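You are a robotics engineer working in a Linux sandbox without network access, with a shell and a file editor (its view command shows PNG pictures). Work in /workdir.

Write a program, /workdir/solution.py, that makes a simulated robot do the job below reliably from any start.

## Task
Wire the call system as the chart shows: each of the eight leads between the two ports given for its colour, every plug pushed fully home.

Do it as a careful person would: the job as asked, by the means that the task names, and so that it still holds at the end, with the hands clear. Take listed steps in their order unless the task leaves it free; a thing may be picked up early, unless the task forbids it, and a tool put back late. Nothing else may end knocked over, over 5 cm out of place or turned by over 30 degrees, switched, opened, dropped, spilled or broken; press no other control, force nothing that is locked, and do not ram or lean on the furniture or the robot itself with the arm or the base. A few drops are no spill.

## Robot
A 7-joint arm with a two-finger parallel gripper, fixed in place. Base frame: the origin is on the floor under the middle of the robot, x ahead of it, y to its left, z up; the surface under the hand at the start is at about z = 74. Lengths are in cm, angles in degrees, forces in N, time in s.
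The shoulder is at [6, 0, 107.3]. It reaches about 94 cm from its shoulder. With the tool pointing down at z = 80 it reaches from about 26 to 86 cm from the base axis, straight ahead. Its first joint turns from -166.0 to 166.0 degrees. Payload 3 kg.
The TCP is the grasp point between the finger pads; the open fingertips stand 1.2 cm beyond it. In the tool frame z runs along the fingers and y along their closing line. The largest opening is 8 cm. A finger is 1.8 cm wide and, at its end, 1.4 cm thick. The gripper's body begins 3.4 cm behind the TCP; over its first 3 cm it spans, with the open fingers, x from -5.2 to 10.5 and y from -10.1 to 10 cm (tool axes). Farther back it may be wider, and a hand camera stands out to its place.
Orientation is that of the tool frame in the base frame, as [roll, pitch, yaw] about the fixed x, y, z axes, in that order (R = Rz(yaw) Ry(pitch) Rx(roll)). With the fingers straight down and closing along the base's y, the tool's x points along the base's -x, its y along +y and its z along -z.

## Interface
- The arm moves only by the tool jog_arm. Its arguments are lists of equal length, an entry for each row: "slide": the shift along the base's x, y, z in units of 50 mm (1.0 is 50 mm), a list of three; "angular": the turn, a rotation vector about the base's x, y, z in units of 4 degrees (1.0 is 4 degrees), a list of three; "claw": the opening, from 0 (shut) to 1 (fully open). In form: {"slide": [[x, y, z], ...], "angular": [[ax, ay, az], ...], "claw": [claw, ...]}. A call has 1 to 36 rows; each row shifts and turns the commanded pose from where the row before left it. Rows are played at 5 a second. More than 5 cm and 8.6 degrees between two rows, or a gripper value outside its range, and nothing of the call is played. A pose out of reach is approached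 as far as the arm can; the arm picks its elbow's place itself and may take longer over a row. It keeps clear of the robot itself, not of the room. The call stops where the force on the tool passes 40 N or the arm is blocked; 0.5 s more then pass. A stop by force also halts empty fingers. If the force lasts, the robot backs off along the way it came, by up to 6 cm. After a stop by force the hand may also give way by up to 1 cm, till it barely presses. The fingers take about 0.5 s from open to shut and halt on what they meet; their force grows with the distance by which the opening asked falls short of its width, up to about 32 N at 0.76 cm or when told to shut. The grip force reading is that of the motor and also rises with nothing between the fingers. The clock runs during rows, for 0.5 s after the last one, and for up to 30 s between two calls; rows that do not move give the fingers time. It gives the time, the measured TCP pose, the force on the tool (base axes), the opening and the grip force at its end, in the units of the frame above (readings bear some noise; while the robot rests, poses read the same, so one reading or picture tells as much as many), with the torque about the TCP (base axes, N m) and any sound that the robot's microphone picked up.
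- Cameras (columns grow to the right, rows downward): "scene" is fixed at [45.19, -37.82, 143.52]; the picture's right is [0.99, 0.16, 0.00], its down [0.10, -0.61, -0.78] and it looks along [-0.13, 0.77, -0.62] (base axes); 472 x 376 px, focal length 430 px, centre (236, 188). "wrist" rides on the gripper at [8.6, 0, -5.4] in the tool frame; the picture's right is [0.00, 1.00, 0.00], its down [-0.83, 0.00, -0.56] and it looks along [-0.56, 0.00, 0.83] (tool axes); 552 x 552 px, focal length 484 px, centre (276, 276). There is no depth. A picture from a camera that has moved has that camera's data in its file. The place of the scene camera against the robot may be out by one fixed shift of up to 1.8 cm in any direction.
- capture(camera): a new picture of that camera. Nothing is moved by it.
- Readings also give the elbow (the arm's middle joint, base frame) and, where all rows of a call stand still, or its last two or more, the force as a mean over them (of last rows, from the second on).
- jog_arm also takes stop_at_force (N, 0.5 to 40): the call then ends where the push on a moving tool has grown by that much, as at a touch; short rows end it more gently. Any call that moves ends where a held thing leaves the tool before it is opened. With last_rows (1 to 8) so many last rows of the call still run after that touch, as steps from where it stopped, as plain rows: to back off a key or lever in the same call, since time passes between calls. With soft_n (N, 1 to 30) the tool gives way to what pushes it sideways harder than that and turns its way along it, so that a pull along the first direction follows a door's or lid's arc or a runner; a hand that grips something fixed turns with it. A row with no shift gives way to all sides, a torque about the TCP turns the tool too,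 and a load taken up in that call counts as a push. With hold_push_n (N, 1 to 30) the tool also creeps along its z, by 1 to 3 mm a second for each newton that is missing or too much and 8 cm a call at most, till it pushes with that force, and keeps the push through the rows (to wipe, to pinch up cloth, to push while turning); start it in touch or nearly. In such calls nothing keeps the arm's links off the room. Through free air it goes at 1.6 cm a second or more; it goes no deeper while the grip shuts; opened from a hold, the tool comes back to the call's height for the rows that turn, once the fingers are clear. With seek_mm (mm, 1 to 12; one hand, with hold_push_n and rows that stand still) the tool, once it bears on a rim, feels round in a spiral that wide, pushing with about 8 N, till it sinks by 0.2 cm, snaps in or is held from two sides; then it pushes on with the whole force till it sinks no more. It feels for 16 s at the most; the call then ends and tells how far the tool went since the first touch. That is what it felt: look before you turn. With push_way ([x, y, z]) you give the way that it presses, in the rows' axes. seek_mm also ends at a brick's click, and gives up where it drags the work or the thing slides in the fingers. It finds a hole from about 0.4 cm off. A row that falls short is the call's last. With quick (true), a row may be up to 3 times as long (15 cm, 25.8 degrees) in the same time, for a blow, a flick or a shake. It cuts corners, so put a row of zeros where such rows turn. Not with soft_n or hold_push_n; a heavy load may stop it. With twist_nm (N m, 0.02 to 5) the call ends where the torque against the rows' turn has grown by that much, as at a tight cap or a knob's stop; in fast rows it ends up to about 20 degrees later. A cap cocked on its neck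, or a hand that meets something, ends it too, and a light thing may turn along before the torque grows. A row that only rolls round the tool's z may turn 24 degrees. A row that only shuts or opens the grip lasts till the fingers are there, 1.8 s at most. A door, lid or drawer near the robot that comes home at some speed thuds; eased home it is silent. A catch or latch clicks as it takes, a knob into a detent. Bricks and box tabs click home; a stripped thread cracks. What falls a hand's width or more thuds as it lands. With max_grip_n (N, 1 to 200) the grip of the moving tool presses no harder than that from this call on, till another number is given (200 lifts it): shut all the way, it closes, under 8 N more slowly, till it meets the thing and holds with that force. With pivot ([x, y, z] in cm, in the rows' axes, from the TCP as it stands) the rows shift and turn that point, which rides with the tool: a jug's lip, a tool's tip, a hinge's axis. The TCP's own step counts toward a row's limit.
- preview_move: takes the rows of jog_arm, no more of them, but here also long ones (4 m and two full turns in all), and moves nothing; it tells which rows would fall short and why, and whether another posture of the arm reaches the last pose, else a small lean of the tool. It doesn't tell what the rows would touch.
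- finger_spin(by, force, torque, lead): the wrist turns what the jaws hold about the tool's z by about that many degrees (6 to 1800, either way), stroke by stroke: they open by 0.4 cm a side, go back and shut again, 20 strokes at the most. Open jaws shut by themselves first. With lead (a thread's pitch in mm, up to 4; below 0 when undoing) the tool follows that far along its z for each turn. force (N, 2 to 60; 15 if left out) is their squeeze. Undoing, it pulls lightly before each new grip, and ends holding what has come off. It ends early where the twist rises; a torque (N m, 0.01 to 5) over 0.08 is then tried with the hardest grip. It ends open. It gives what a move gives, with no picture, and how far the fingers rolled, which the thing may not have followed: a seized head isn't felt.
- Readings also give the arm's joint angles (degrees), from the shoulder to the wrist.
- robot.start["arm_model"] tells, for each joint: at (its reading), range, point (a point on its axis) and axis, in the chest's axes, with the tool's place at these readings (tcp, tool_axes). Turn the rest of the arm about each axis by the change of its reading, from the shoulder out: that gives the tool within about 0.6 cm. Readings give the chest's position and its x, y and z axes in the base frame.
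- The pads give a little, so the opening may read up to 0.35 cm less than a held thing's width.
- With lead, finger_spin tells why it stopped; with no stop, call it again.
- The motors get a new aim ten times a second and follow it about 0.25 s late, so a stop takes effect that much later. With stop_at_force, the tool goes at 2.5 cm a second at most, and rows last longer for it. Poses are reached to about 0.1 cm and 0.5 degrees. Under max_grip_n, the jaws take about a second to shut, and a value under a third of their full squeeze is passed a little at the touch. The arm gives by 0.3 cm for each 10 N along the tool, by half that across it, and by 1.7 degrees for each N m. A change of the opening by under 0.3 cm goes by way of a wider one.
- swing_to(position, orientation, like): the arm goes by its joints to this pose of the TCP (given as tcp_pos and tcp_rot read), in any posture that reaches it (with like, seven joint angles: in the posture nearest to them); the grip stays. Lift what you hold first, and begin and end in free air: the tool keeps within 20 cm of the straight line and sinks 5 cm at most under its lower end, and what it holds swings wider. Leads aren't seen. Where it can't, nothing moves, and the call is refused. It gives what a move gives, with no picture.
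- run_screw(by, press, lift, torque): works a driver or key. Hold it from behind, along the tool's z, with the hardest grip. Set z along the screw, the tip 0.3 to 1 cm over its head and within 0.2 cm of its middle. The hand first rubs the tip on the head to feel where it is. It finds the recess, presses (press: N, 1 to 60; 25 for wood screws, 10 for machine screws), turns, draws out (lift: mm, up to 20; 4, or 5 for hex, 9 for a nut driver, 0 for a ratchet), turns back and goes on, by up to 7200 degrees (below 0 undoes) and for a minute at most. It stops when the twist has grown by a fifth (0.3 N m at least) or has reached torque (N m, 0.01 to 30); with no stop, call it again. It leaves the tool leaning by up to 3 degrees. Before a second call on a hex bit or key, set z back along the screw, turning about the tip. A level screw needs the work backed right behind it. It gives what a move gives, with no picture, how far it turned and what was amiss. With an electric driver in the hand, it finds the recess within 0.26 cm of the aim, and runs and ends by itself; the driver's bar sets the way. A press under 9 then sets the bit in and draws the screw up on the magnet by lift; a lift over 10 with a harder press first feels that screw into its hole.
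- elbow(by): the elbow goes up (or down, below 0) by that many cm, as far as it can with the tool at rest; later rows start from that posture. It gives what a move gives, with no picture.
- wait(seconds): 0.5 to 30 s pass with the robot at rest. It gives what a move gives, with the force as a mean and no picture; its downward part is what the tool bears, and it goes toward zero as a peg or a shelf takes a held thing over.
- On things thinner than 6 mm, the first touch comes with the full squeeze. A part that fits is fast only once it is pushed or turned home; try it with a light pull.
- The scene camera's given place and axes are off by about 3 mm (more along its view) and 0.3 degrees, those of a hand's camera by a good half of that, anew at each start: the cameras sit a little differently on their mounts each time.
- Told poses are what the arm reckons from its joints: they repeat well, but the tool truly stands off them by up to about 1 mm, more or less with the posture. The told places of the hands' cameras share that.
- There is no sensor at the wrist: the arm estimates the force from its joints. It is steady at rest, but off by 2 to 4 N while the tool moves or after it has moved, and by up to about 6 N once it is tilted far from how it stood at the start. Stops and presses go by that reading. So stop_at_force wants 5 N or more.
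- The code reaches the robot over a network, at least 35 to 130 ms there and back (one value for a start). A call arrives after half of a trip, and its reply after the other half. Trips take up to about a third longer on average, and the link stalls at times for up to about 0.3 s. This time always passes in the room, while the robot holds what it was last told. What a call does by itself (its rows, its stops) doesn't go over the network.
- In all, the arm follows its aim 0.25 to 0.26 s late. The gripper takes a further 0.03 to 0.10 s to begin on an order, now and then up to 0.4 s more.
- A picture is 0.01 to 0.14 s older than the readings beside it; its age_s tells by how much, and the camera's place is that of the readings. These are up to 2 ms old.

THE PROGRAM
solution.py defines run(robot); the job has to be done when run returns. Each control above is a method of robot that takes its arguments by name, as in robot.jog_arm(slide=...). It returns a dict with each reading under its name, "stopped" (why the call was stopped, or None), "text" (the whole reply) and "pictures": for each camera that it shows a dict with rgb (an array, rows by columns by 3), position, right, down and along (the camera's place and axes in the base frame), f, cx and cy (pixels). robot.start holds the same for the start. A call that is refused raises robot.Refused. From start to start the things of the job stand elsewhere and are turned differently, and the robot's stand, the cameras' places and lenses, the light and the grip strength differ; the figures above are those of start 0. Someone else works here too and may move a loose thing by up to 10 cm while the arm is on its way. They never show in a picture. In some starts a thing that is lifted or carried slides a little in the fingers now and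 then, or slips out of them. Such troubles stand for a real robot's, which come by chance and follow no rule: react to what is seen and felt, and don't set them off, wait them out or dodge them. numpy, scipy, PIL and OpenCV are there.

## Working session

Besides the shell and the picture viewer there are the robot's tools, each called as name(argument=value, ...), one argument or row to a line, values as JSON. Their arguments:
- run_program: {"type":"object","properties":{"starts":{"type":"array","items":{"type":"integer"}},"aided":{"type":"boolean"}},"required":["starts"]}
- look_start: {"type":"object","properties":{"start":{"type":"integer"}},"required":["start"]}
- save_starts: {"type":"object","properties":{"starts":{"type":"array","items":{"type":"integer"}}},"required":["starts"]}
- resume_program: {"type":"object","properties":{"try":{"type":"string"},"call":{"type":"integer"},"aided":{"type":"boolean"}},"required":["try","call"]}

Start 0 reads:
time: 0.0
tcp_pos: [17.58, 52.5, 106.07]
tcp_rot: [180.0, 0.0, 180.0]
contact_force: [0.0, 0.0, 0.0]
ft_torque: [0.0, 0.0, 0.0]
finger_gap: 8.01
gripper_force: 0.0
joint angles: [77.0, -1.1, 0.6, 121.4, 0.0, 59.7, 77.6]
elbow: [7.61, 7.5, 139.01]
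chest position: [0.0, -0.01, 107.31]
chest axes: [[1.0, 0.0, 0.0], [0.0, 1.0, 0.0], [0.0, 0.0, 1.0]]
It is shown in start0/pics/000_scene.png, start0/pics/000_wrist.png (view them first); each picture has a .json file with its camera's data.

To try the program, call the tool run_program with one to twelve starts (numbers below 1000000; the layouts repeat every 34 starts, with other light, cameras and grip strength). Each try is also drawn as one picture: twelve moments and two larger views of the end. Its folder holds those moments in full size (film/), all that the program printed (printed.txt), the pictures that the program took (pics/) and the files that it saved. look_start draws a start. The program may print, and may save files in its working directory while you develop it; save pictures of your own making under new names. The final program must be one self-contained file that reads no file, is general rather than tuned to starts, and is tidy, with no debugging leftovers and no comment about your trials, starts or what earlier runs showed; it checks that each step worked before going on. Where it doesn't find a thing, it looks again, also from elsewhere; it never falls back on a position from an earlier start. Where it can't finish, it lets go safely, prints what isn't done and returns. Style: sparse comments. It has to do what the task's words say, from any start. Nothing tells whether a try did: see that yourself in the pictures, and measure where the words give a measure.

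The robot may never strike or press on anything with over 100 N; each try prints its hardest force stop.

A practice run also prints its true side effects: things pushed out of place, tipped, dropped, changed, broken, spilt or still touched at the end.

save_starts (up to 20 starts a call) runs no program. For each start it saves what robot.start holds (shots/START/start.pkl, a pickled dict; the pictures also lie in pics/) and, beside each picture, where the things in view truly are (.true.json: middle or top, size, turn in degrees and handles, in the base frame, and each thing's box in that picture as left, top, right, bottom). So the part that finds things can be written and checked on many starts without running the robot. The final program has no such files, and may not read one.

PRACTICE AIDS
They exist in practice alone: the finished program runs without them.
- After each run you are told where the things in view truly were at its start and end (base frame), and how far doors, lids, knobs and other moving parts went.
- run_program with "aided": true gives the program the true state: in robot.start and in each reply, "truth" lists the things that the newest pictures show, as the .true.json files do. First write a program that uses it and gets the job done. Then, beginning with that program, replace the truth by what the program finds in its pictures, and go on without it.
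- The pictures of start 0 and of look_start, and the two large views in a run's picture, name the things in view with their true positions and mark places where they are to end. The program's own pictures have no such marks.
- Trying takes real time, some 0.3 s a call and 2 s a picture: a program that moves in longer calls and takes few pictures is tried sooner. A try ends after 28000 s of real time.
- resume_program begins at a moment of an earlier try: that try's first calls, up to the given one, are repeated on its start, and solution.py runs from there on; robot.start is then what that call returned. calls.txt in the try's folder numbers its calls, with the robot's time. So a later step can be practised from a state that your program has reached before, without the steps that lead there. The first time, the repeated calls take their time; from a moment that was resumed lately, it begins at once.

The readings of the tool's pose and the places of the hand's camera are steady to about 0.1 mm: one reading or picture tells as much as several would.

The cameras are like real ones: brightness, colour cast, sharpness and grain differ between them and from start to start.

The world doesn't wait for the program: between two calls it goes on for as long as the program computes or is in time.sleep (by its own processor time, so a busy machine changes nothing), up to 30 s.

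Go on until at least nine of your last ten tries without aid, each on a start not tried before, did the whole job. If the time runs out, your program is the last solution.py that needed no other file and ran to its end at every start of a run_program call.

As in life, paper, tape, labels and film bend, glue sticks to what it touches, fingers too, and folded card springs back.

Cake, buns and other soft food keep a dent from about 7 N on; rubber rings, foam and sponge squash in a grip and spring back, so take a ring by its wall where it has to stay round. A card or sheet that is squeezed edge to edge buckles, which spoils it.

```bash
cd /workdir; ls -laR . | head -50; cat start0/pics/*.json; nproc; free -g; python3 -c "import cv2, scipy, numpy; print(cv2.__version__, scipy.__version__, numpy.__version__)"; pip list 2>/dev/null | head -80
```

```text
.:
total 16
drwxr-xr-x  4 agent agent 4096 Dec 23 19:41 .
drwxr-xr-x 22 root  root  4096 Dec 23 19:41 ..
drwxr-xr-x  2 agent agent 4096 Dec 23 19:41 pics
drwxr-xr-x  3 agent agent 4096 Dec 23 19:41 start0

./pics:
total 8
drwxr-xr-x 2 agent agent 4096 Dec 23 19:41 .
drwxr-xr-x 4 agent agent 4096 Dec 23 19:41 ..

./start0:
total 12
drwxr-xr-x 3 agent agent 4096 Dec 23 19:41 .
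drwxr-xr-x 4 agent agent 4096 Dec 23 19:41 ..
drwxr-xr-x 2 agent agent 4096 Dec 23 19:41 pics

./start0/pics:
total 768
drwxr-xr-x 2 agent agent   4096 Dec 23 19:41 .
drwxr-xr-x 3 agent agent   4096 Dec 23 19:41 ..
-rw-r--r-- 1 agent agent    195 Jan  1  1970 000_scene.json
-rw-r--r-- 1 agent agent 266217 Jan  1  1970 000_scene.png
-rw-r--r-- 1 agent agent    193 Jan  1  1970 000_wrist.json
-rw-r--r-- 1 agent agent 500527 Jan  1  1970 000_wrist.png
{"position": [45.19, -37.82, 143.52], "right": [0.9865, 0.1637, 0.0], "down": [0.1018, -0.6138, -0.7829], "along": [-0.1281, 0.7723, -0.6222], "f": 430.0, "cx": 236.0, "cy": 188.0, "age_s": 0.06}{"position": [8.94, 52.36, 111.36], "right": [-0.0012, 1.0, -0.0005], "down": [0.8267, 0.0013, 0.5627], "along": [0.5627, 0.0003, -0.8267], "f": 484.2, "cx": 276.0, "cy": 276.0, "age_s": 0.036}2
               total        used        free      shared  buff/cache   available
Mem:               3           0           3           0           0           3
Swap:              0           0           0
4.12.0 1.16.1 2.3.5
```

View /workdir/start0/pics/000_scene.png

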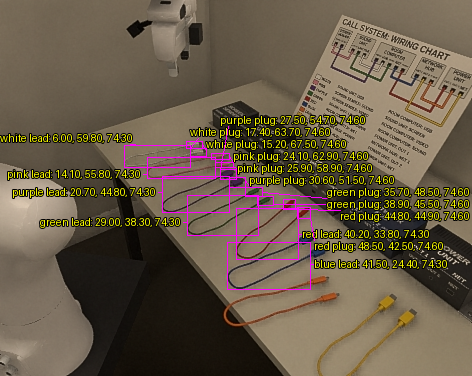

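View /workdir/start0/pics/000_wrist.png

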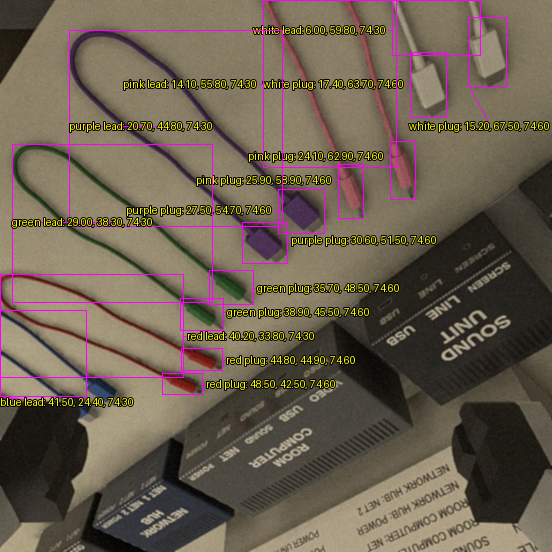

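save_starts(
  starts=[0,1,2,3,4,5,6,7,8,9,10,11,12,13,14,15,16,17,18,19],
)

```text
shots/0: start.pkl, pics/000_scene.true.json, pics/000_wrist.true.json
shots/1: start.pkl, pics/000_scene.true.json, pics/000_wrist.true.json
shots/2: start.pkl, pics/000_scene.true.json, pics/000_wrist.true.json
shots/3: start.pkl, pics/000_scene.true.json, pics/000_wrist.true.json
shots/4: start.pkl, pics/000_scene.true.json, pics/000_wrist.true.json
shots/5: start.pkl, pics/000_scene.true.json, pics/000_wrist.true.json
shots/6: start.pkl, pics/000_scene.true.json, pics/000_wrist.true.json
shots/7: start.pkl, pics/000_scene.true.json, pics/000_wrist.true.json
shots/8: start.pkl, pics/000_scene.true.json, pics/000_wrist.true.json
shots/9: start.pkl, pics/000_scene.true.json, pics/000_wrist.true.json
shots/10: start.pkl, pics/000_scene.true.json, pics/000_wrist.true.json
shots/11: start.pkl, pics/000_scene.true.json, pics/000_wrist.true.json
shots/12: start.pkl, pics/000_scene.true.json, pics/000_wrist.true.json
shots/13: start.pkl, pics/000_scene.true.json, pics/000_wrist.true.json
shots/14: start.pkl, pics/000_scene.true.json, pics/000_wrist.true.json
shots/15: start.pkl, pics/000_scene.true.json, pics/000_wrist.true.json
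shots/16: start.pkl, pics/000_scene.true.json, pics/000_wrist.true.json
shots/17: start.pkl, pics/000_scene.true.json, pics/000_wrist.true.json
shots/18: start.pkl, pics/000_scene.true.json, pics/000_wrist.true.json
shots/19: start.pkl, pics/000_scene.true.json, pics/000_wrist.true.json
```

look_start(
  start=1,
)

```text
time: 0.0
tcp_pos: [48.73, 25.64, 110.73]
tcp_rot: [180.0, 0.0, 180.0]
contact_force: [0.0, 0.0, 0.0]
ft_torque: [0.0, 0.0, 0.0]
finger_gap: 8.0
gripper_force: 0.1
joint angles: [29.3, -10.0, 1.6, 124.5, 0.3, 65.4, 30.7]
elbow: [8.2, 1.51, 139.91]
chest position: [-0.0, 0.01, 107.31]
chest axes: [[1.0, 0.0, 0.0], [0.0, 1.0, 0.0], [0.0, 0.0, 1.0]]
pictures: runs/002_start1/pics/000_scene.png, runs/002_start1/pics/000_wrist.png
```

```bash
cd /workdir; ls shots/0 shots/0/pics; cat shots/0/pics/000_scene.true.json; echo; cat shots/0/pics/000_wrist.true.json; python3 -c "
import pickle
s=pickle.load(open('shots/0/start.pkl','rb'))
for k,v in s.items():
    if k!='pictures': print(k, v)
for c,p in s['pictures'].items():
    print(c,{k:(v if k!='rgb' else v.shape) for k,v in p.items()})
"
```

```text
shots/0:
pics
start.pkl

shots/0/pics:
000_scene.json
000_scene.png
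000_scene.true.json
000_wrist.json
000_wrist.png
000_wrist.true.json
{"time_s": 0.0, "things": [{"name": "white lead", "centre": [6.0, 59.8, 74.3], "corners": [[-0.5, 54.5, 74.2], [15.5, 62.6, 74.6], [13.3, 66.4, 74.6], [-1.9, 57.0, 74.2]], "top_z": 74.6, "box": [124, 145, 190, 167]}, {"name": "white plug", "centre": [15.2, 67.5, 74.6], "size": [1.6, 1.2, 4.7], "yaw": -61.0, "tilt": 90, "foot_top_z": [74.0, 75.2], "box": [186, 141, 202, 148]}, {"name": "white plug", "centre": [17.4, 63.7, 74.6], "size": [1.6, 1.2, 4.7], "yaw": -61.0, "tilt": 90, "foot_top_z": [74.0, 75.2], "box": [190, 148, 206, 156]}, {"name": "pink lead", "centre": [14.1, 55.8, 74.3], "corners": [[7.5, 50.5, 74.2], [23.7, 57.9, 74.6], [21.9, 61.9, 74.6], [6.1, 54.0, 74.2]], "top_z": 74.6, "box": [147, 157, 215, 178]}, {"name": "pink plug", "centre": [24.1, 62.9, 74.6], "size": [1.2, 1.2, 5.2], "yaw": -65.0, "tilt": 90, "foot_top_z": [74.0, 75.2], "box": [211, 153, 229, 159]}, {"name": "pink plug", "centre": [25.9, 58.9, 74.6], "size": [1.2, 1.2, 5.2], "yaw": -65.0, "tilt": 90, "foot_top_z": [74.0, 75.2], "box": [215, 162, 233, 167]}, {"name": "purple lead", "centre": [20.7, 44.8, 74.3], "corners": [[14.1, 40.1, 74.2], [16.3, 37.8, 74.2], [29.1, 50.0, 74.6], [26.0, 53.2, 74.6]], "top_z": 74.6, "box": [162, 176, 229, 212]}, {"name": "purple plug", "centre": [27.5, 54.7, 74.6], "size": [2.0, 1.2, 4.7], "yaw": -45.0, "tilt": 90, "foot_top_z": [74.0, 75.2], "box": [220, 169, 236, 179]}, {"name": "purple plug", "centre": [30.6, 51.5, 74.6], "size": [2.0, 1.2, 4.7], "yaw": -45.0, "tilt": 90, "foot_top_z": [74.0, 75.2], "box": [229, 177, 245, 187]}, {"name": "green lead", "centre": [29.0, 38.3, 74.3], "corners": [[22.2, 33.2, 74.2], [24.3, 31.3, 74.2], [37.2, 43.7, 74.6], [34.1, 46.8, 74.6]], "top_z": 74.6, "box":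 [187, 195, 258, 235]}, {"name": "green plug", "centre": [35.7, 48.5, 74.6], "size": [1.2, 1.2, 5.2], "yaw": -44.0, "tilt": 90, "foot_top_z": [74.0, 75.2], "box": [245, 187, 262, 196]}, {"name": "green plug", "centre": [38.9, 45.5, 74.6], "size": [1.2, 1.2, 5.2], "yaw": -44.0, "tilt": 90, "foot_top_z": [74.0, 75.2], "box": [257, 196, 273, 205]}, {"name": "red lead", "centre": [40.2, 33.8, 74.3], "corners": [[34.6, 27.8, 74.2], [37.3, 26.1, 74.2], [47.3, 40.7, 74.6], [43.6, 43.1, 74.6]], "top_z": 74.6, "box": [236, 208, 298, 259]}, {"name": "red plug", "centre": [44.8, 44.9, 74.6], "size": [1.2, 1.2, 4.8], "yaw": -33.0, "tilt": 90, "foot_top_z": [74.0, 75.2], "box": [283, 199, 295, 209]}, {"name": "red plug", "centre": [48.5, 42.5, 74.6], "size": [1.2, 1.2, 4.8], "yaw": -33.0, "tilt": 90, "foot_top_z": [74.0, 75.2], "box": [297, 207, 310, 218]}, {"name": "blue lead", "centre": [41.5, 24.4, 74.3], "corners": [[36.3, 17.9, 74.2], [50.4, 28.7, 74.6], [47.7, 32.1, 74.6], [34.1, 20.9, 74.2]], "top_z": 74.6, "box": [227, 242, 310, 289]}]}
{"time_s": 0.0, "things": [{"name": "white lead", "centre": [6.0, 59.8, 74.3], "corners": [[-0.5, 54.5, 74.2], [15.5, 62.6, 74.6], [13.3, 66.4, 74.6], [-1.9, 57.0, 74.2]], "top_z": 74.6, "box": [392, 0, 480, 55]}, {"name": "white plug", "centre": [15.2, 67.5, 74.6], "size": [1.6, 1.2, 4.7], "yaw": -61.0, "tilt": 90, "foot_top_z": [74.0, 75.2], "box": [469, 17, 506, 87]}, {"name": "white plug", "centre": [17.4, 63.7, 74.6], "size": [1.6, 1.2, 4.7], "yaw": -61.0, "tilt": 90, "foot_top_z": [74.0, 75.2], "box": [410, 52, 446, 117]}, {"name": "pink lead", "centre": [14.1, 55.8, 74.3], "corners": [[7.5, 50.5, 74.2], [23.7, 57.9, 74.6], [21.9, 61.9, 74.6], [6.1, 54.0, 74.2]], "top_z": 74.6, "box": [263, 0, 396, 167]}, {"name": "pink plug", "centre":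 [24.1, 62.9, 74.6], "size": [1.2, 1.2, 5.2], "yaw": -65.0, "tilt": 90, "foot_top_z": [74.0, 75.2], "box": [390, 141, 415, 199]}, {"name": "pink plug", "centre": [25.9, 58.9, 74.6], "size": [1.2, 1.2, 5.2], "yaw": -65.0, "tilt": 90, "foot_top_z": [74.0, 75.2], "box": [338, 164, 363, 218]}, {"name": "purple lead", "centre": [20.7, 44.8, 74.3], "corners": [[14.1, 40.1, 74.2], [16.3, 37.8, 74.2], [29.1, 50.0, 74.6], [26.0, 53.2, 74.6]], "top_z": 74.6, "box": [69, 30, 282, 226]}, {"name": "purple plug", "centre": [27.5, 54.7, 74.6], "size": [2.0, 1.2, 4.7], "yaw": -45.0, "tilt": 90, "foot_top_z": [74.0, 75.2], "box": [278, 189, 324, 233]}, {"name": "purple plug", "centre": [30.6, 51.5, 74.6], "size": [2.0, 1.2, 4.7], "yaw": -45.0, "tilt": 90, "foot_top_z": [74.0, 75.2], "box": [242, 222, 287, 263]}, {"name": "green lead", "centre": [29.0, 38.3, 74.3], "corners": [[22.2, 33.2, 74.2], [24.3, 31.3, 74.2], [37.2, 43.7, 74.6], [34.1, 46.8, 74.6]], "top_z": 74.6, "box": [12, 144, 212, 302]}, {"name": "green plug", "centre": [35.7, 48.5, 74.6], "size": [1.2, 1.2, 5.2], "yaw": -44.0, "tilt": 90, "foot_top_z": [74.0, 75.2], "box": [209, 270, 253, 304]}, {"name": "green plug", "centre": [38.9, 45.5, 74.6], "size": [1.2, 1.2, 5.2], "yaw": -44.0, "tilt": 90, "foot_top_z": [74.0, 75.2], "box": [180, 298, 223, 330]}, {"name": "red lead", "centre": [40.2, 33.8, 74.3], "corners": [[34.6, 27.8, 74.2], [37.3, 26.1, 74.2], [47.3, 40.7, 74.6], [43.6, 43.1, 74.6]], "top_z": 74.6, "box": [0, 274, 183, 377]}, {"name": "red plug", "centre": [44.8, 44.9, 74.6], "size": [1.2, 1.2, 4.8], "yaw": -33.0, "tilt": 90, "foot_top_z": [74.0, 75.2], "box": [181, 348, 222, 370]}, {"name": "red plug", "centre": [48.5, 42.5, 74.6], "size": [1.2, 1.2, 4.8], "yaw": -33.0, "tilt": 90, "foot_top_z": [74.0, 75.2], "box":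 [162, 373, 202, 394]}, {"name": "blue lead", "centre": [41.5, 24.4, 74.3], "corners": [[36.3, 17.9, 74.2], [50.4, 28.7, 74.6], [47.7, 32.1, 74.6], [34.1, 20.9, 74.2]], "top_z": 74.6, "box": [0, 310, 86, 396]}]}stopped None
text time: 0.0
tcp_pos: [17.58, 52.5, 106.07]
tcp_rot: [180.0, 0.0, 180.0]
contact_force: [0.0, 0.0, 0.0]
ft_torque: [0.0, 0.0, 0.0]
finger_gap: 8.01
gripper_force: 0.0
joint angles: [77.0, -1.1, 0.6, 121.4, 0.0, 59.7, 77.6]
elbow: [7.61, 7.5, 139.01]
chest position: [0.0, -0.01, 107.31]
chest axes: [[1.0, 0.0, 0.0], [0.0, 1.0, 0.0], [0.0, 0.0, 1.0]]
time 0.0
tcp_pos [17.58, 52.5, 106.07]
tcp_rot [180.0, 0.0, 180.0]
contact_force [0.0, 0.0, 0.0]
ft_torque [0.0, 0.0, 0.0]
finger_gap 8.01
gripper_force 0.0
joint angles [77.0, -1.1, 0.6, 121.4, 0.0, 59.7, 77.6]
elbow [7.61, 7.5, 139.01]
chest position [0.0, -0.01, 107.31]
chest axes [[1.0, 0.0, 0.0], [0.0, 1.0, 0.0], [0.0, 0.0, 1.0]]
arm_model {'at': [77.0, -1.07, 0.56, 121.43, 0.02, 59.67, 77.56], 'range': [[-164.0, 164.0], [-99.0, 99.0], [-164.0, 164.0], [6.0, 174.0], [-164.0, 164.0], [-33.0, 179.0], [-209.0, 119.0]], 'point': [[6.0, 0.0, 0.0], [6.0, 0.0, 0.0], [5.87, -0.58, 31.59], [7.64, 7.48, 31.75], [15.68, 43.91, 19.46], [15.68, 43.91, 19.46], [17.57, 52.49, 8.75]], 'axis': [[0.0, 0.0, 1.0], [-0.9744, 0.2249, 0.0], [-0.0042, -0.0183, 0.9998], [-0.9765, 0.2154, -0.0002], [0.1859, 0.8426, -0.5055], [-0.9765, 0.2155, 0.0001], [-0.0002, -0.0006, -1.0]], 'slides': [False, False, False, False, False, False, False], 'tcp': [17.57, 52.49, -1.25], 'tool_axes': [[-1.0, 0.0001, 0.0002], [0.0001, 1.0, -0.0006], [-0.0002, -0.0006, -1.0]]}
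scene {'position': array([ 45.19, -37.82, 143.52]), 'right': array([0.9865, 0.1637, 0.    ]), 'down': array([ 0.1018, -0.6138, -0.7829]), 'along': array([-0.1281,  0.7723, -0.6222]), 'f': 430.0, 'cx': 236.0, 'cy': 188.0, 'age_s': 0.06, 'rgb': (376, 472, 3)}
wrist {'position': array([  8.94,  52.36, 111.36]), 'right': array([-1.2e-03,  1.0e+00, -5.0e-04]), 'down': array([0.8267, 0.0013, 0.5627]), 'along': array([ 5.627e-01,  3.000e-04, -8.267e-01]), 'f': 484.2, 'cx': 276.0, 'cy': 276.0, 'age_s': 0.036, 'rgb': (552, 552, 3)}
```

save_starts(
  starts=[20,21,22,23,24,25,26,27,28,29,30,31,32,33],
)

```text
shots/20: start.pkl, pics/000_scene.true.json, pics/000_wrist.true.json
shots/21: start.pkl, pics/000_scene.true.json, pics/000_wrist.true.json
shots/22: start.pkl, pics/000_scene.true.json, pics/000_wrist.true.json
shots/23: start.pkl, pics/000_scene.true.json, pics/000_wrist.true.json
shots/24: start.pkl, pics/000_scene.true.json, pics/000_wrist.true.json
shots/25: start.pkl, pics/000_scene.true.json, pics/000_wrist.true.json
shots/26: start.pkl, pics/000_scene.true.json, pics/000_wrist.true.json
shots/27: start.pkl, pics/000_scene.true.json, pics/000_wrist.true.json
shots/28: start.pkl, pics/000_scene.true.json, pics/000_wrist.true.json
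shots/29: start.pkl, pics/000_scene.true.json, pics/000_wrist.true.json
shots/30: start.pkl, pics/000_scene.true.json, pics/000_wrist.true.json
shots/31: start.pkl, pics/000_scene.true.json, pics/000_wrist.true.json
shots/32: start.pkl, pics/000_scene.true.json, pics/000_wrist.true.json
shots/33: start.pkl, pics/000_scene.true.json, pics/000_wrist.true.json
```

```bash
cd /workdir; mkdir -p v; cat > mont.py <<'E'
import sys,cv2,numpy as np
def mont(files,cols,scale=1,out='v/m.png',labels=None):
    ims=[]
    for i,f in enumerate(files):
        im=cv2.imread(f) if isinstance(f,str) else f
        im=cv2.resize(im,None,fx=scale,fy=scale,interpolation=cv2.INTER_CUBIC)
        if labels: cv2.putText(im,str(labels[i]),(4,16),0,0.55,(0,255,255),1)
        ims.append(im)
    h=max(i.shape[0] for i in ims);w=max(i.shape[1] for i in ims)
    rows=(len(ims)+cols-1)//cols
    M=np.zeros((rows*h,cols*w,3),np.uint8)
    for i,im in enumerate(ims):
        M[i//cols*h:i//cols*h+im.shape[0],i%cols*w:i%cols*w+im.shape[1]]=im
    cv2.imwrite(out,M)
if __name__=='__main__':
    mont(sys.argv[4:],int(sys.argv[2]),float(sys.argv[3]),sys.argv[1],[s.split('/')[-1][:-4] for s in sys.argv[4:]])
E
python3 -c "
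from mont import *
mont([f'shots/{i}/pics/000_scene.png' for i in range(12)],4,1,'v/a.png',list(range(12)))
mont([f'shots/{i}/pics/000_scene.png' for i in [0]],1,3,'v/b.png')
mont([f'shots/{i}/pics/000_wrist.png' for i in range(6)],3,1,'v/c.png',list(range(12)))
"
```

```text
(no output)
```

View /workdir/v/a.png

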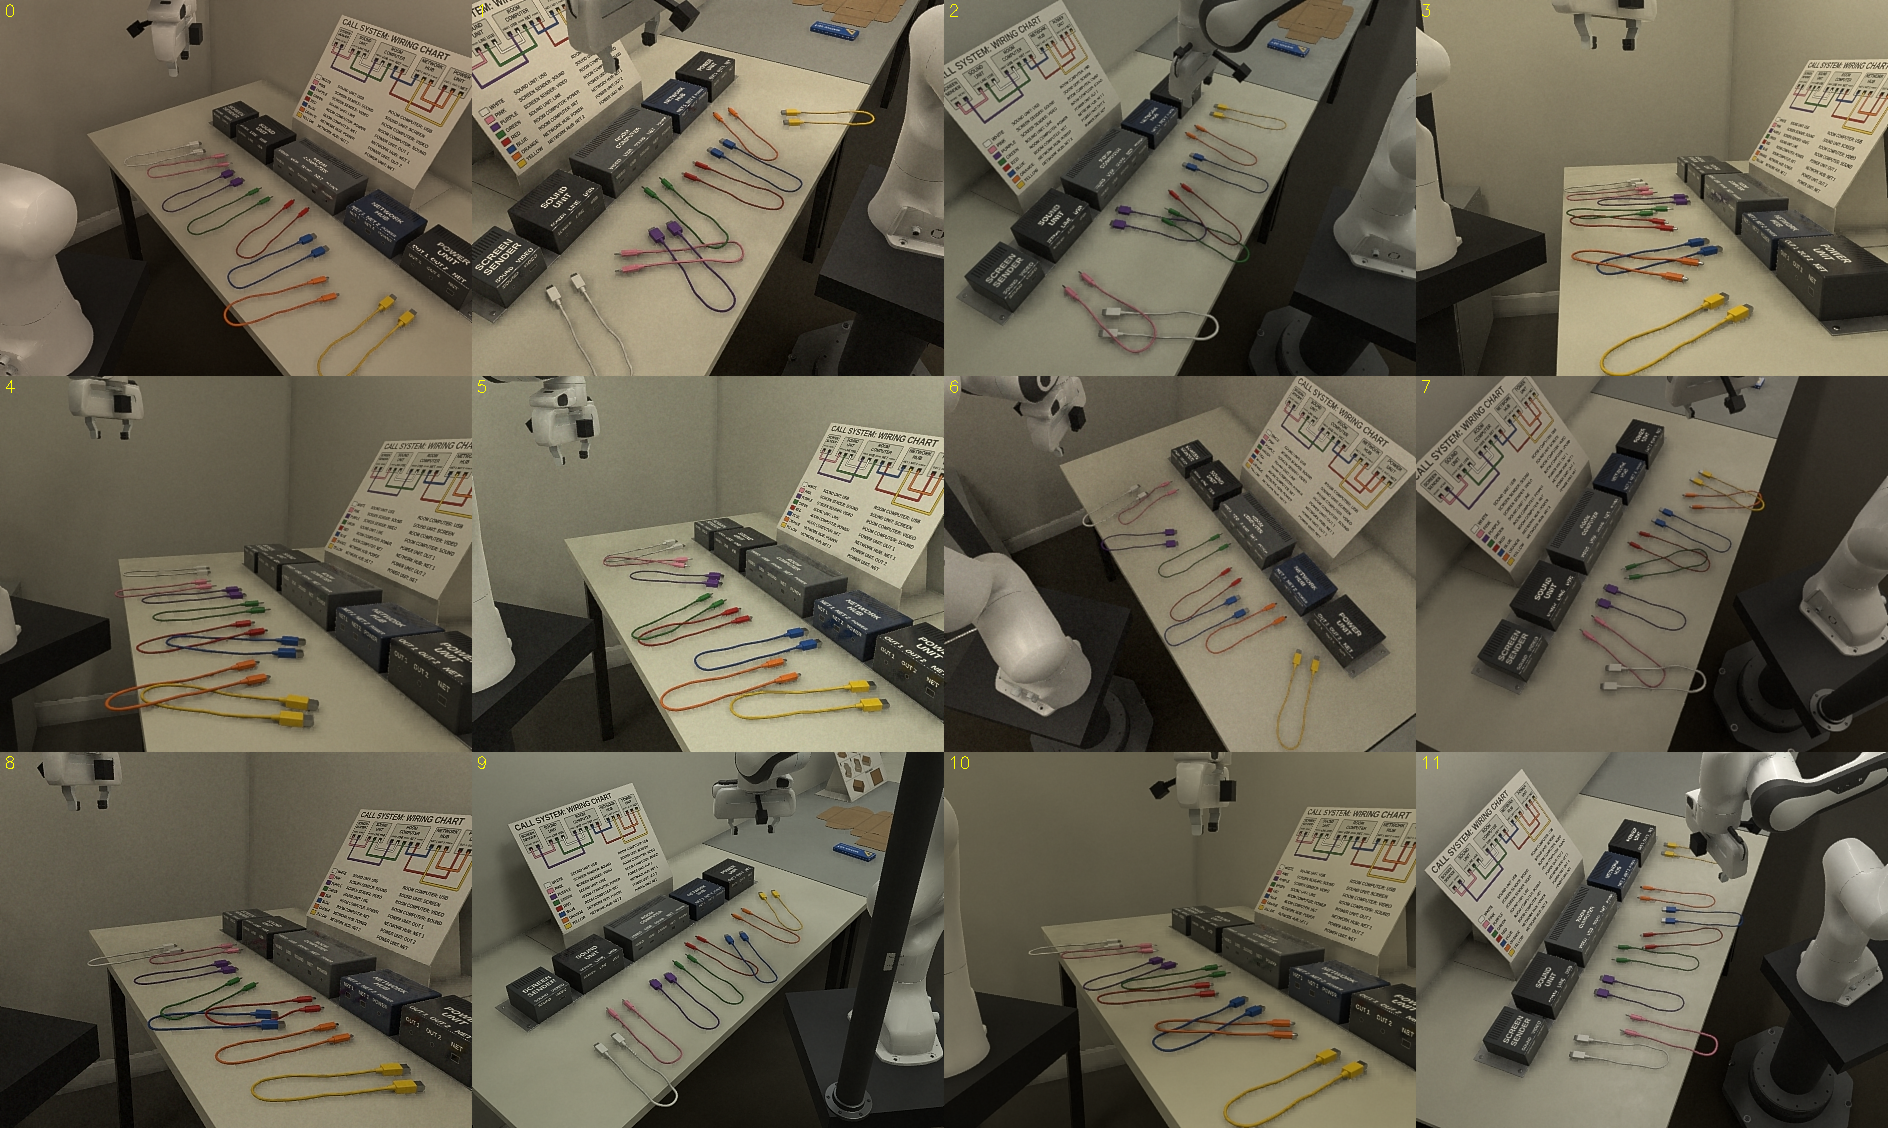

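View /workdir/v/b.png

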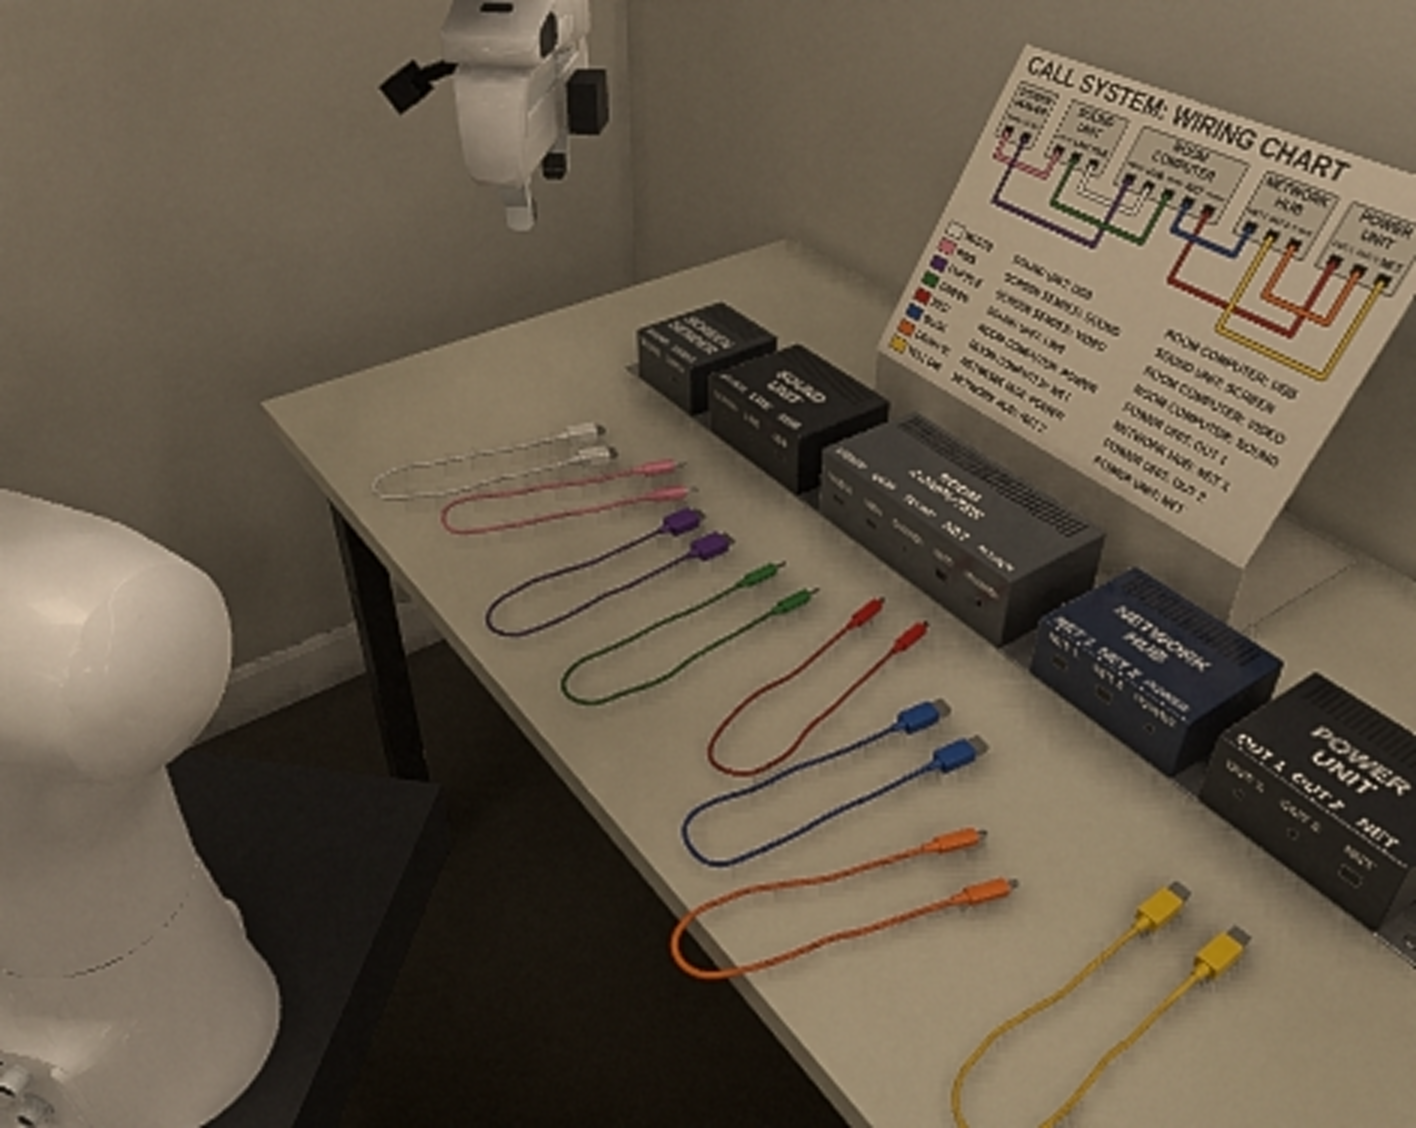

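View /workdir/v/c.png

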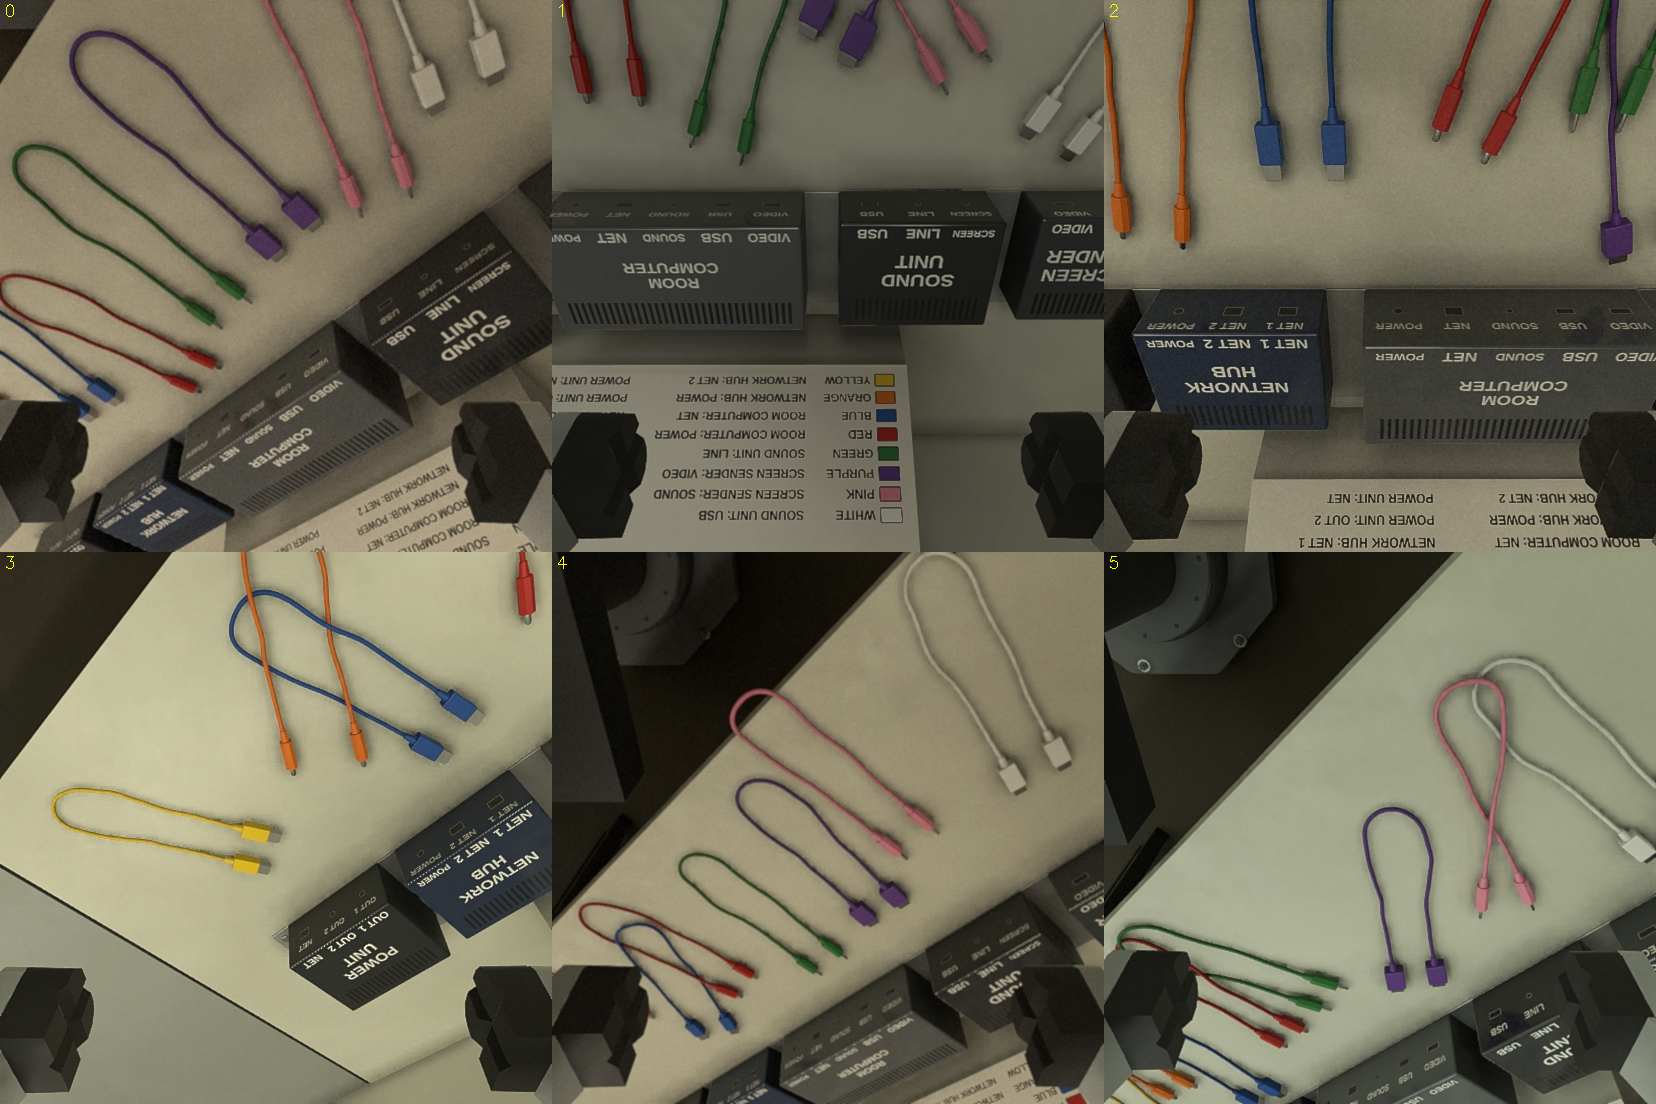

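```bash
cd /workdir; python3 -c "
from mont import *
mont([f'shots/{i}/pics/000_scene.png' for i in range(12,24)],4,1,'v/a.png',list(range(12,24)))
mont([f'shots/{i}/pics/000_scene.png' for i in range(24,34)],4,1,'v/b.png',list(range(24,34)))
"
python3 - <<'E'
import json,pickle,collections
names=collections.Counter()
for i in range(34):
    s=pickle.load(open(f'/workdir/shots/{i}/start.pkl','rb'))
    T={}
    for c in ('scene','wrist'):
        t=json.load(open(f'/workdir/shots/{i}/pics/000_{c}.true.json'))['things']
        for x in t: names[x['name']]+=1
    z=[x['foot_top_z'][0] for x in t if 'plug' in x['name']]
    print(i,s['tcp_pos'],s['tcp_rot'],s['chest position'],s['pictures']['scene']['position'],s['pictures']['scene']['f'],s['pictures']['wrist']['f'],min(z) if z else None, len(t))
print(names)
E
```

```text
0 [17.58, 52.5, 106.07] [180.0, 0.0, 180.0] [0.0, -0.01, 107.31] [ 45.19 -37.82 143.52] 430.0 484.2 74.0 16
1 [48.73, 25.64, 110.73] [180.0, 0.0, 180.0] [-0.0, 0.01, 107.31] [  7.19  77.88 142.22] 478.7 484.2 73.9 16
2 [49.18, 2.24, 101.72] [-180.0, 0.1, -179.8] [-0.0, -0.01, 107.3] [ 15.98  72.04 151.81] 414.4 484.2 73.9 16
3 [37.61, 17.98, 110.6] [180.0, 0.0, 180.0] [0.01, 0.02, 107.31] [ 84.75 -38.67 107.57] 468.1 484.2 73.9 16
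4 [0.22, 41.69, 109.68] [179.9, 0.0, 179.9] [-0.0, 0.01, 107.3] [ 79.78 -42.1  105.98] 469.3 484.2 74.0 16
5 [-0.0, 43.27, 102.21] [-180.0, -0.1, 179.9] [0.0, -0.01, 107.32] [ 63.78 -47.22 119.78] 465.9 484.2 73.9 16
6 [-4.18, 45.5, 107.13] [180.0, 0.0, -180.0] [0.0, -0.01, 107.32] [ 41.2  -19.95 166.57] 386.2 484.2 73.9 16
7 [44.41, 19.14, 109.26] [-180.0, -0.1, -180.0] [0.01, 0.0, 107.28] [-18.36  58.64 163.17] 396.8 484.2 73.9 16
8 [2.69, 42.87, 110.32] [180.0, 0.1, -179.9] [0.0, 0.0, 107.3] [ 66.54 -44.64 113.33] 502.7 484.2 73.9 16
9 [43.81, 25.95, 105.49] [180.0, 0.0, 179.9] [-0.01, -0.0, 107.3] [-78.26  49.5  155.85] 516.5 484.2 74.0 16
10 [33.5, 41.49, 105.24] [180.0, 0.0, -180.0] [-0.02, -0.01, 107.3] [ 62.67 -47.49 110.39] 486.7 484.2 73.9 16
11 [32.82, -18.3, 109.46] [179.9, -0.1, -180.0] [-0.0, 0.02, 107.31] [ 79.19  51.88 184.33] 516.5 484.2 73.9 16
12 [-4.72, 37.58, 109.84] [180.0, 0.0, 180.0] [-0.0, -0.02, 107.3] [ 68.98 -45.38 108.91] 482.9 484.2 73.9 16
13 [0.68, 42.5, 103.18] [-180.0, 0.0, 179.9] [-0.01, 0.0, 107.29] [ 64.31 -43.43 115.79] 473.6 484.2 73.9 16
14 [8.82, 41.45, 107.04] [-180.0, 0.0, -179.9] [0.01, 0.0, 107.3] [ 84.11 -43.18 107.21] 476.4 484.2 73.9 16
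15 [10.15, 52.38, 107.58] [180.0, 0.0, -180.0] [0.01, 0.0, 107.28] [ 69.98 -51.46 170.13] 516.5 484.2 74.0 16
16 [37.74, 31.56, 104.27] [-180.0, 0.1, -179.9] [0.01, 0.0, 107.3] [ 10.55 -53.34 155.13] 414.3 484.2 73.9 16
17 [20.0, 40.33, 108.81] [180.0, 0.0, -180.0] [-0.0, 0.01, 107.31] [ 71.47 -55.01 169.07] 516.5 484.2 73.9 16
18 [26.97, 46.25, 106.2] [-180.0, 0.0, 180.0] [-0.02, -0.02, 107.3] [ 45.96 -44.93 111.47] 471.8 484.2 74.0 16
19 [38.41, 23.76, 106.25] [-180.0, 0.0, -179.9] [0.0, 0.0, 107.3] [  9.45  80.09 136.49] 457.3 484.2 73.9 16
20 [13.43, 50.22, 110.75] [-180.0, 0.0, -180.0] [-0.01, -0.01, 107.3] [ 82.13 -38.33 115.14] 454.1 484.2 73.9 16
21 [41.87, 30.85, 103.79] [-180.0, 0.0, 180.0] [-0.01, 0.0, 107.3] [ 16.3  -65.5  106.55] 496.2 484.2 73.9 16
22 [40.21, 13.39, 105.01] [179.9, 0.1, 180.0] [0.01, 0.0, 107.3] [ 28.44 -82.99 110.2 ] 426.3 484.2 74.0 16
23 [42.24, 4.77, 104.55] [180.0, 0.0, -179.9] [0.01, -0.01, 107.29] [ -1.81  90.4  180.34] 516.5 484.2 73.9 16
24 [47.54, -23.46, 108.5] [-180.0, 0.0, 180.0] [-0.01, 0.0, 107.3] [  9.77 -72.32 107.68] 516.5 484.2 73.9 16
25 [43.76, 7.7, 108.94] [-180.0, 0.1, -180.0] [-0.0, -0.01, 107.32] [  1.   -51.35 109.53] 499.8 484.2 73.9 16
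26 [34.83, 33.81, 109.5] [180.0, 0.0, 180.0] [-0.0, 0.01, 107.32] [ 64.56 -69.45 166.73] 516.5 484.2 73.9 16
27 [47.6, 9.74, 101.95] [179.9, 0.2, 179.9] [0.02, -0.01, 107.3] [-54.7   67.6  173.63] 516.5 484.2 73.9 16
28 [20.73, 49.3, 111.64] [-179.9, -0.2, -179.9] [-0.01, -0.02, 107.3] [-43.78  51.5  144.05] 485.2 484.2 73.9 16
29 [26.99, 40.91, 107.52] [180.0, 0.1, 180.0] [0.01, 0.0, 107.3] [ -7.09 -60.82 109.04] 516.5 484.2 73.9 16
30 [-1.62, 48.5, 107.91] [-180.0, 0.0, -180.0] [-0.01, -0.01, 107.32] [ 75.79 -32.15 119.29] 472.3 484.2 74.0 16
31 [48.04, 20.89, 103.93] [-180.0, 0.0, 179.9] [0.01, -0.01, 107.32] [ 31.86 -44.31 159.1 ] 393.2 484.2 74.0 16
32 [18.14, 37.65, 108.38] [179.7, -0.3, 179.8] [0.01, -0.02, 107.29] [ 76.86 -28.51 139.3 ] 391.4 484.2 74.0 16
33 [17.06, 52.92, 106.23] [179.9, 0.0, -180.0] [0.01, 0.01, 107.31] [ 71.19 -37.4  107.71] 499.3 484.2 73.9 16
Counter({'white plug': 136, 'pink plug': 136, 'purple plug': 136, 'green plug': 136, 'red plug': 136, 'white lead': 68, 'pink lead': 68, 'purple lead': 68, 'green lead': 68, 'red lead': 68, 'blue lead': 68})
```

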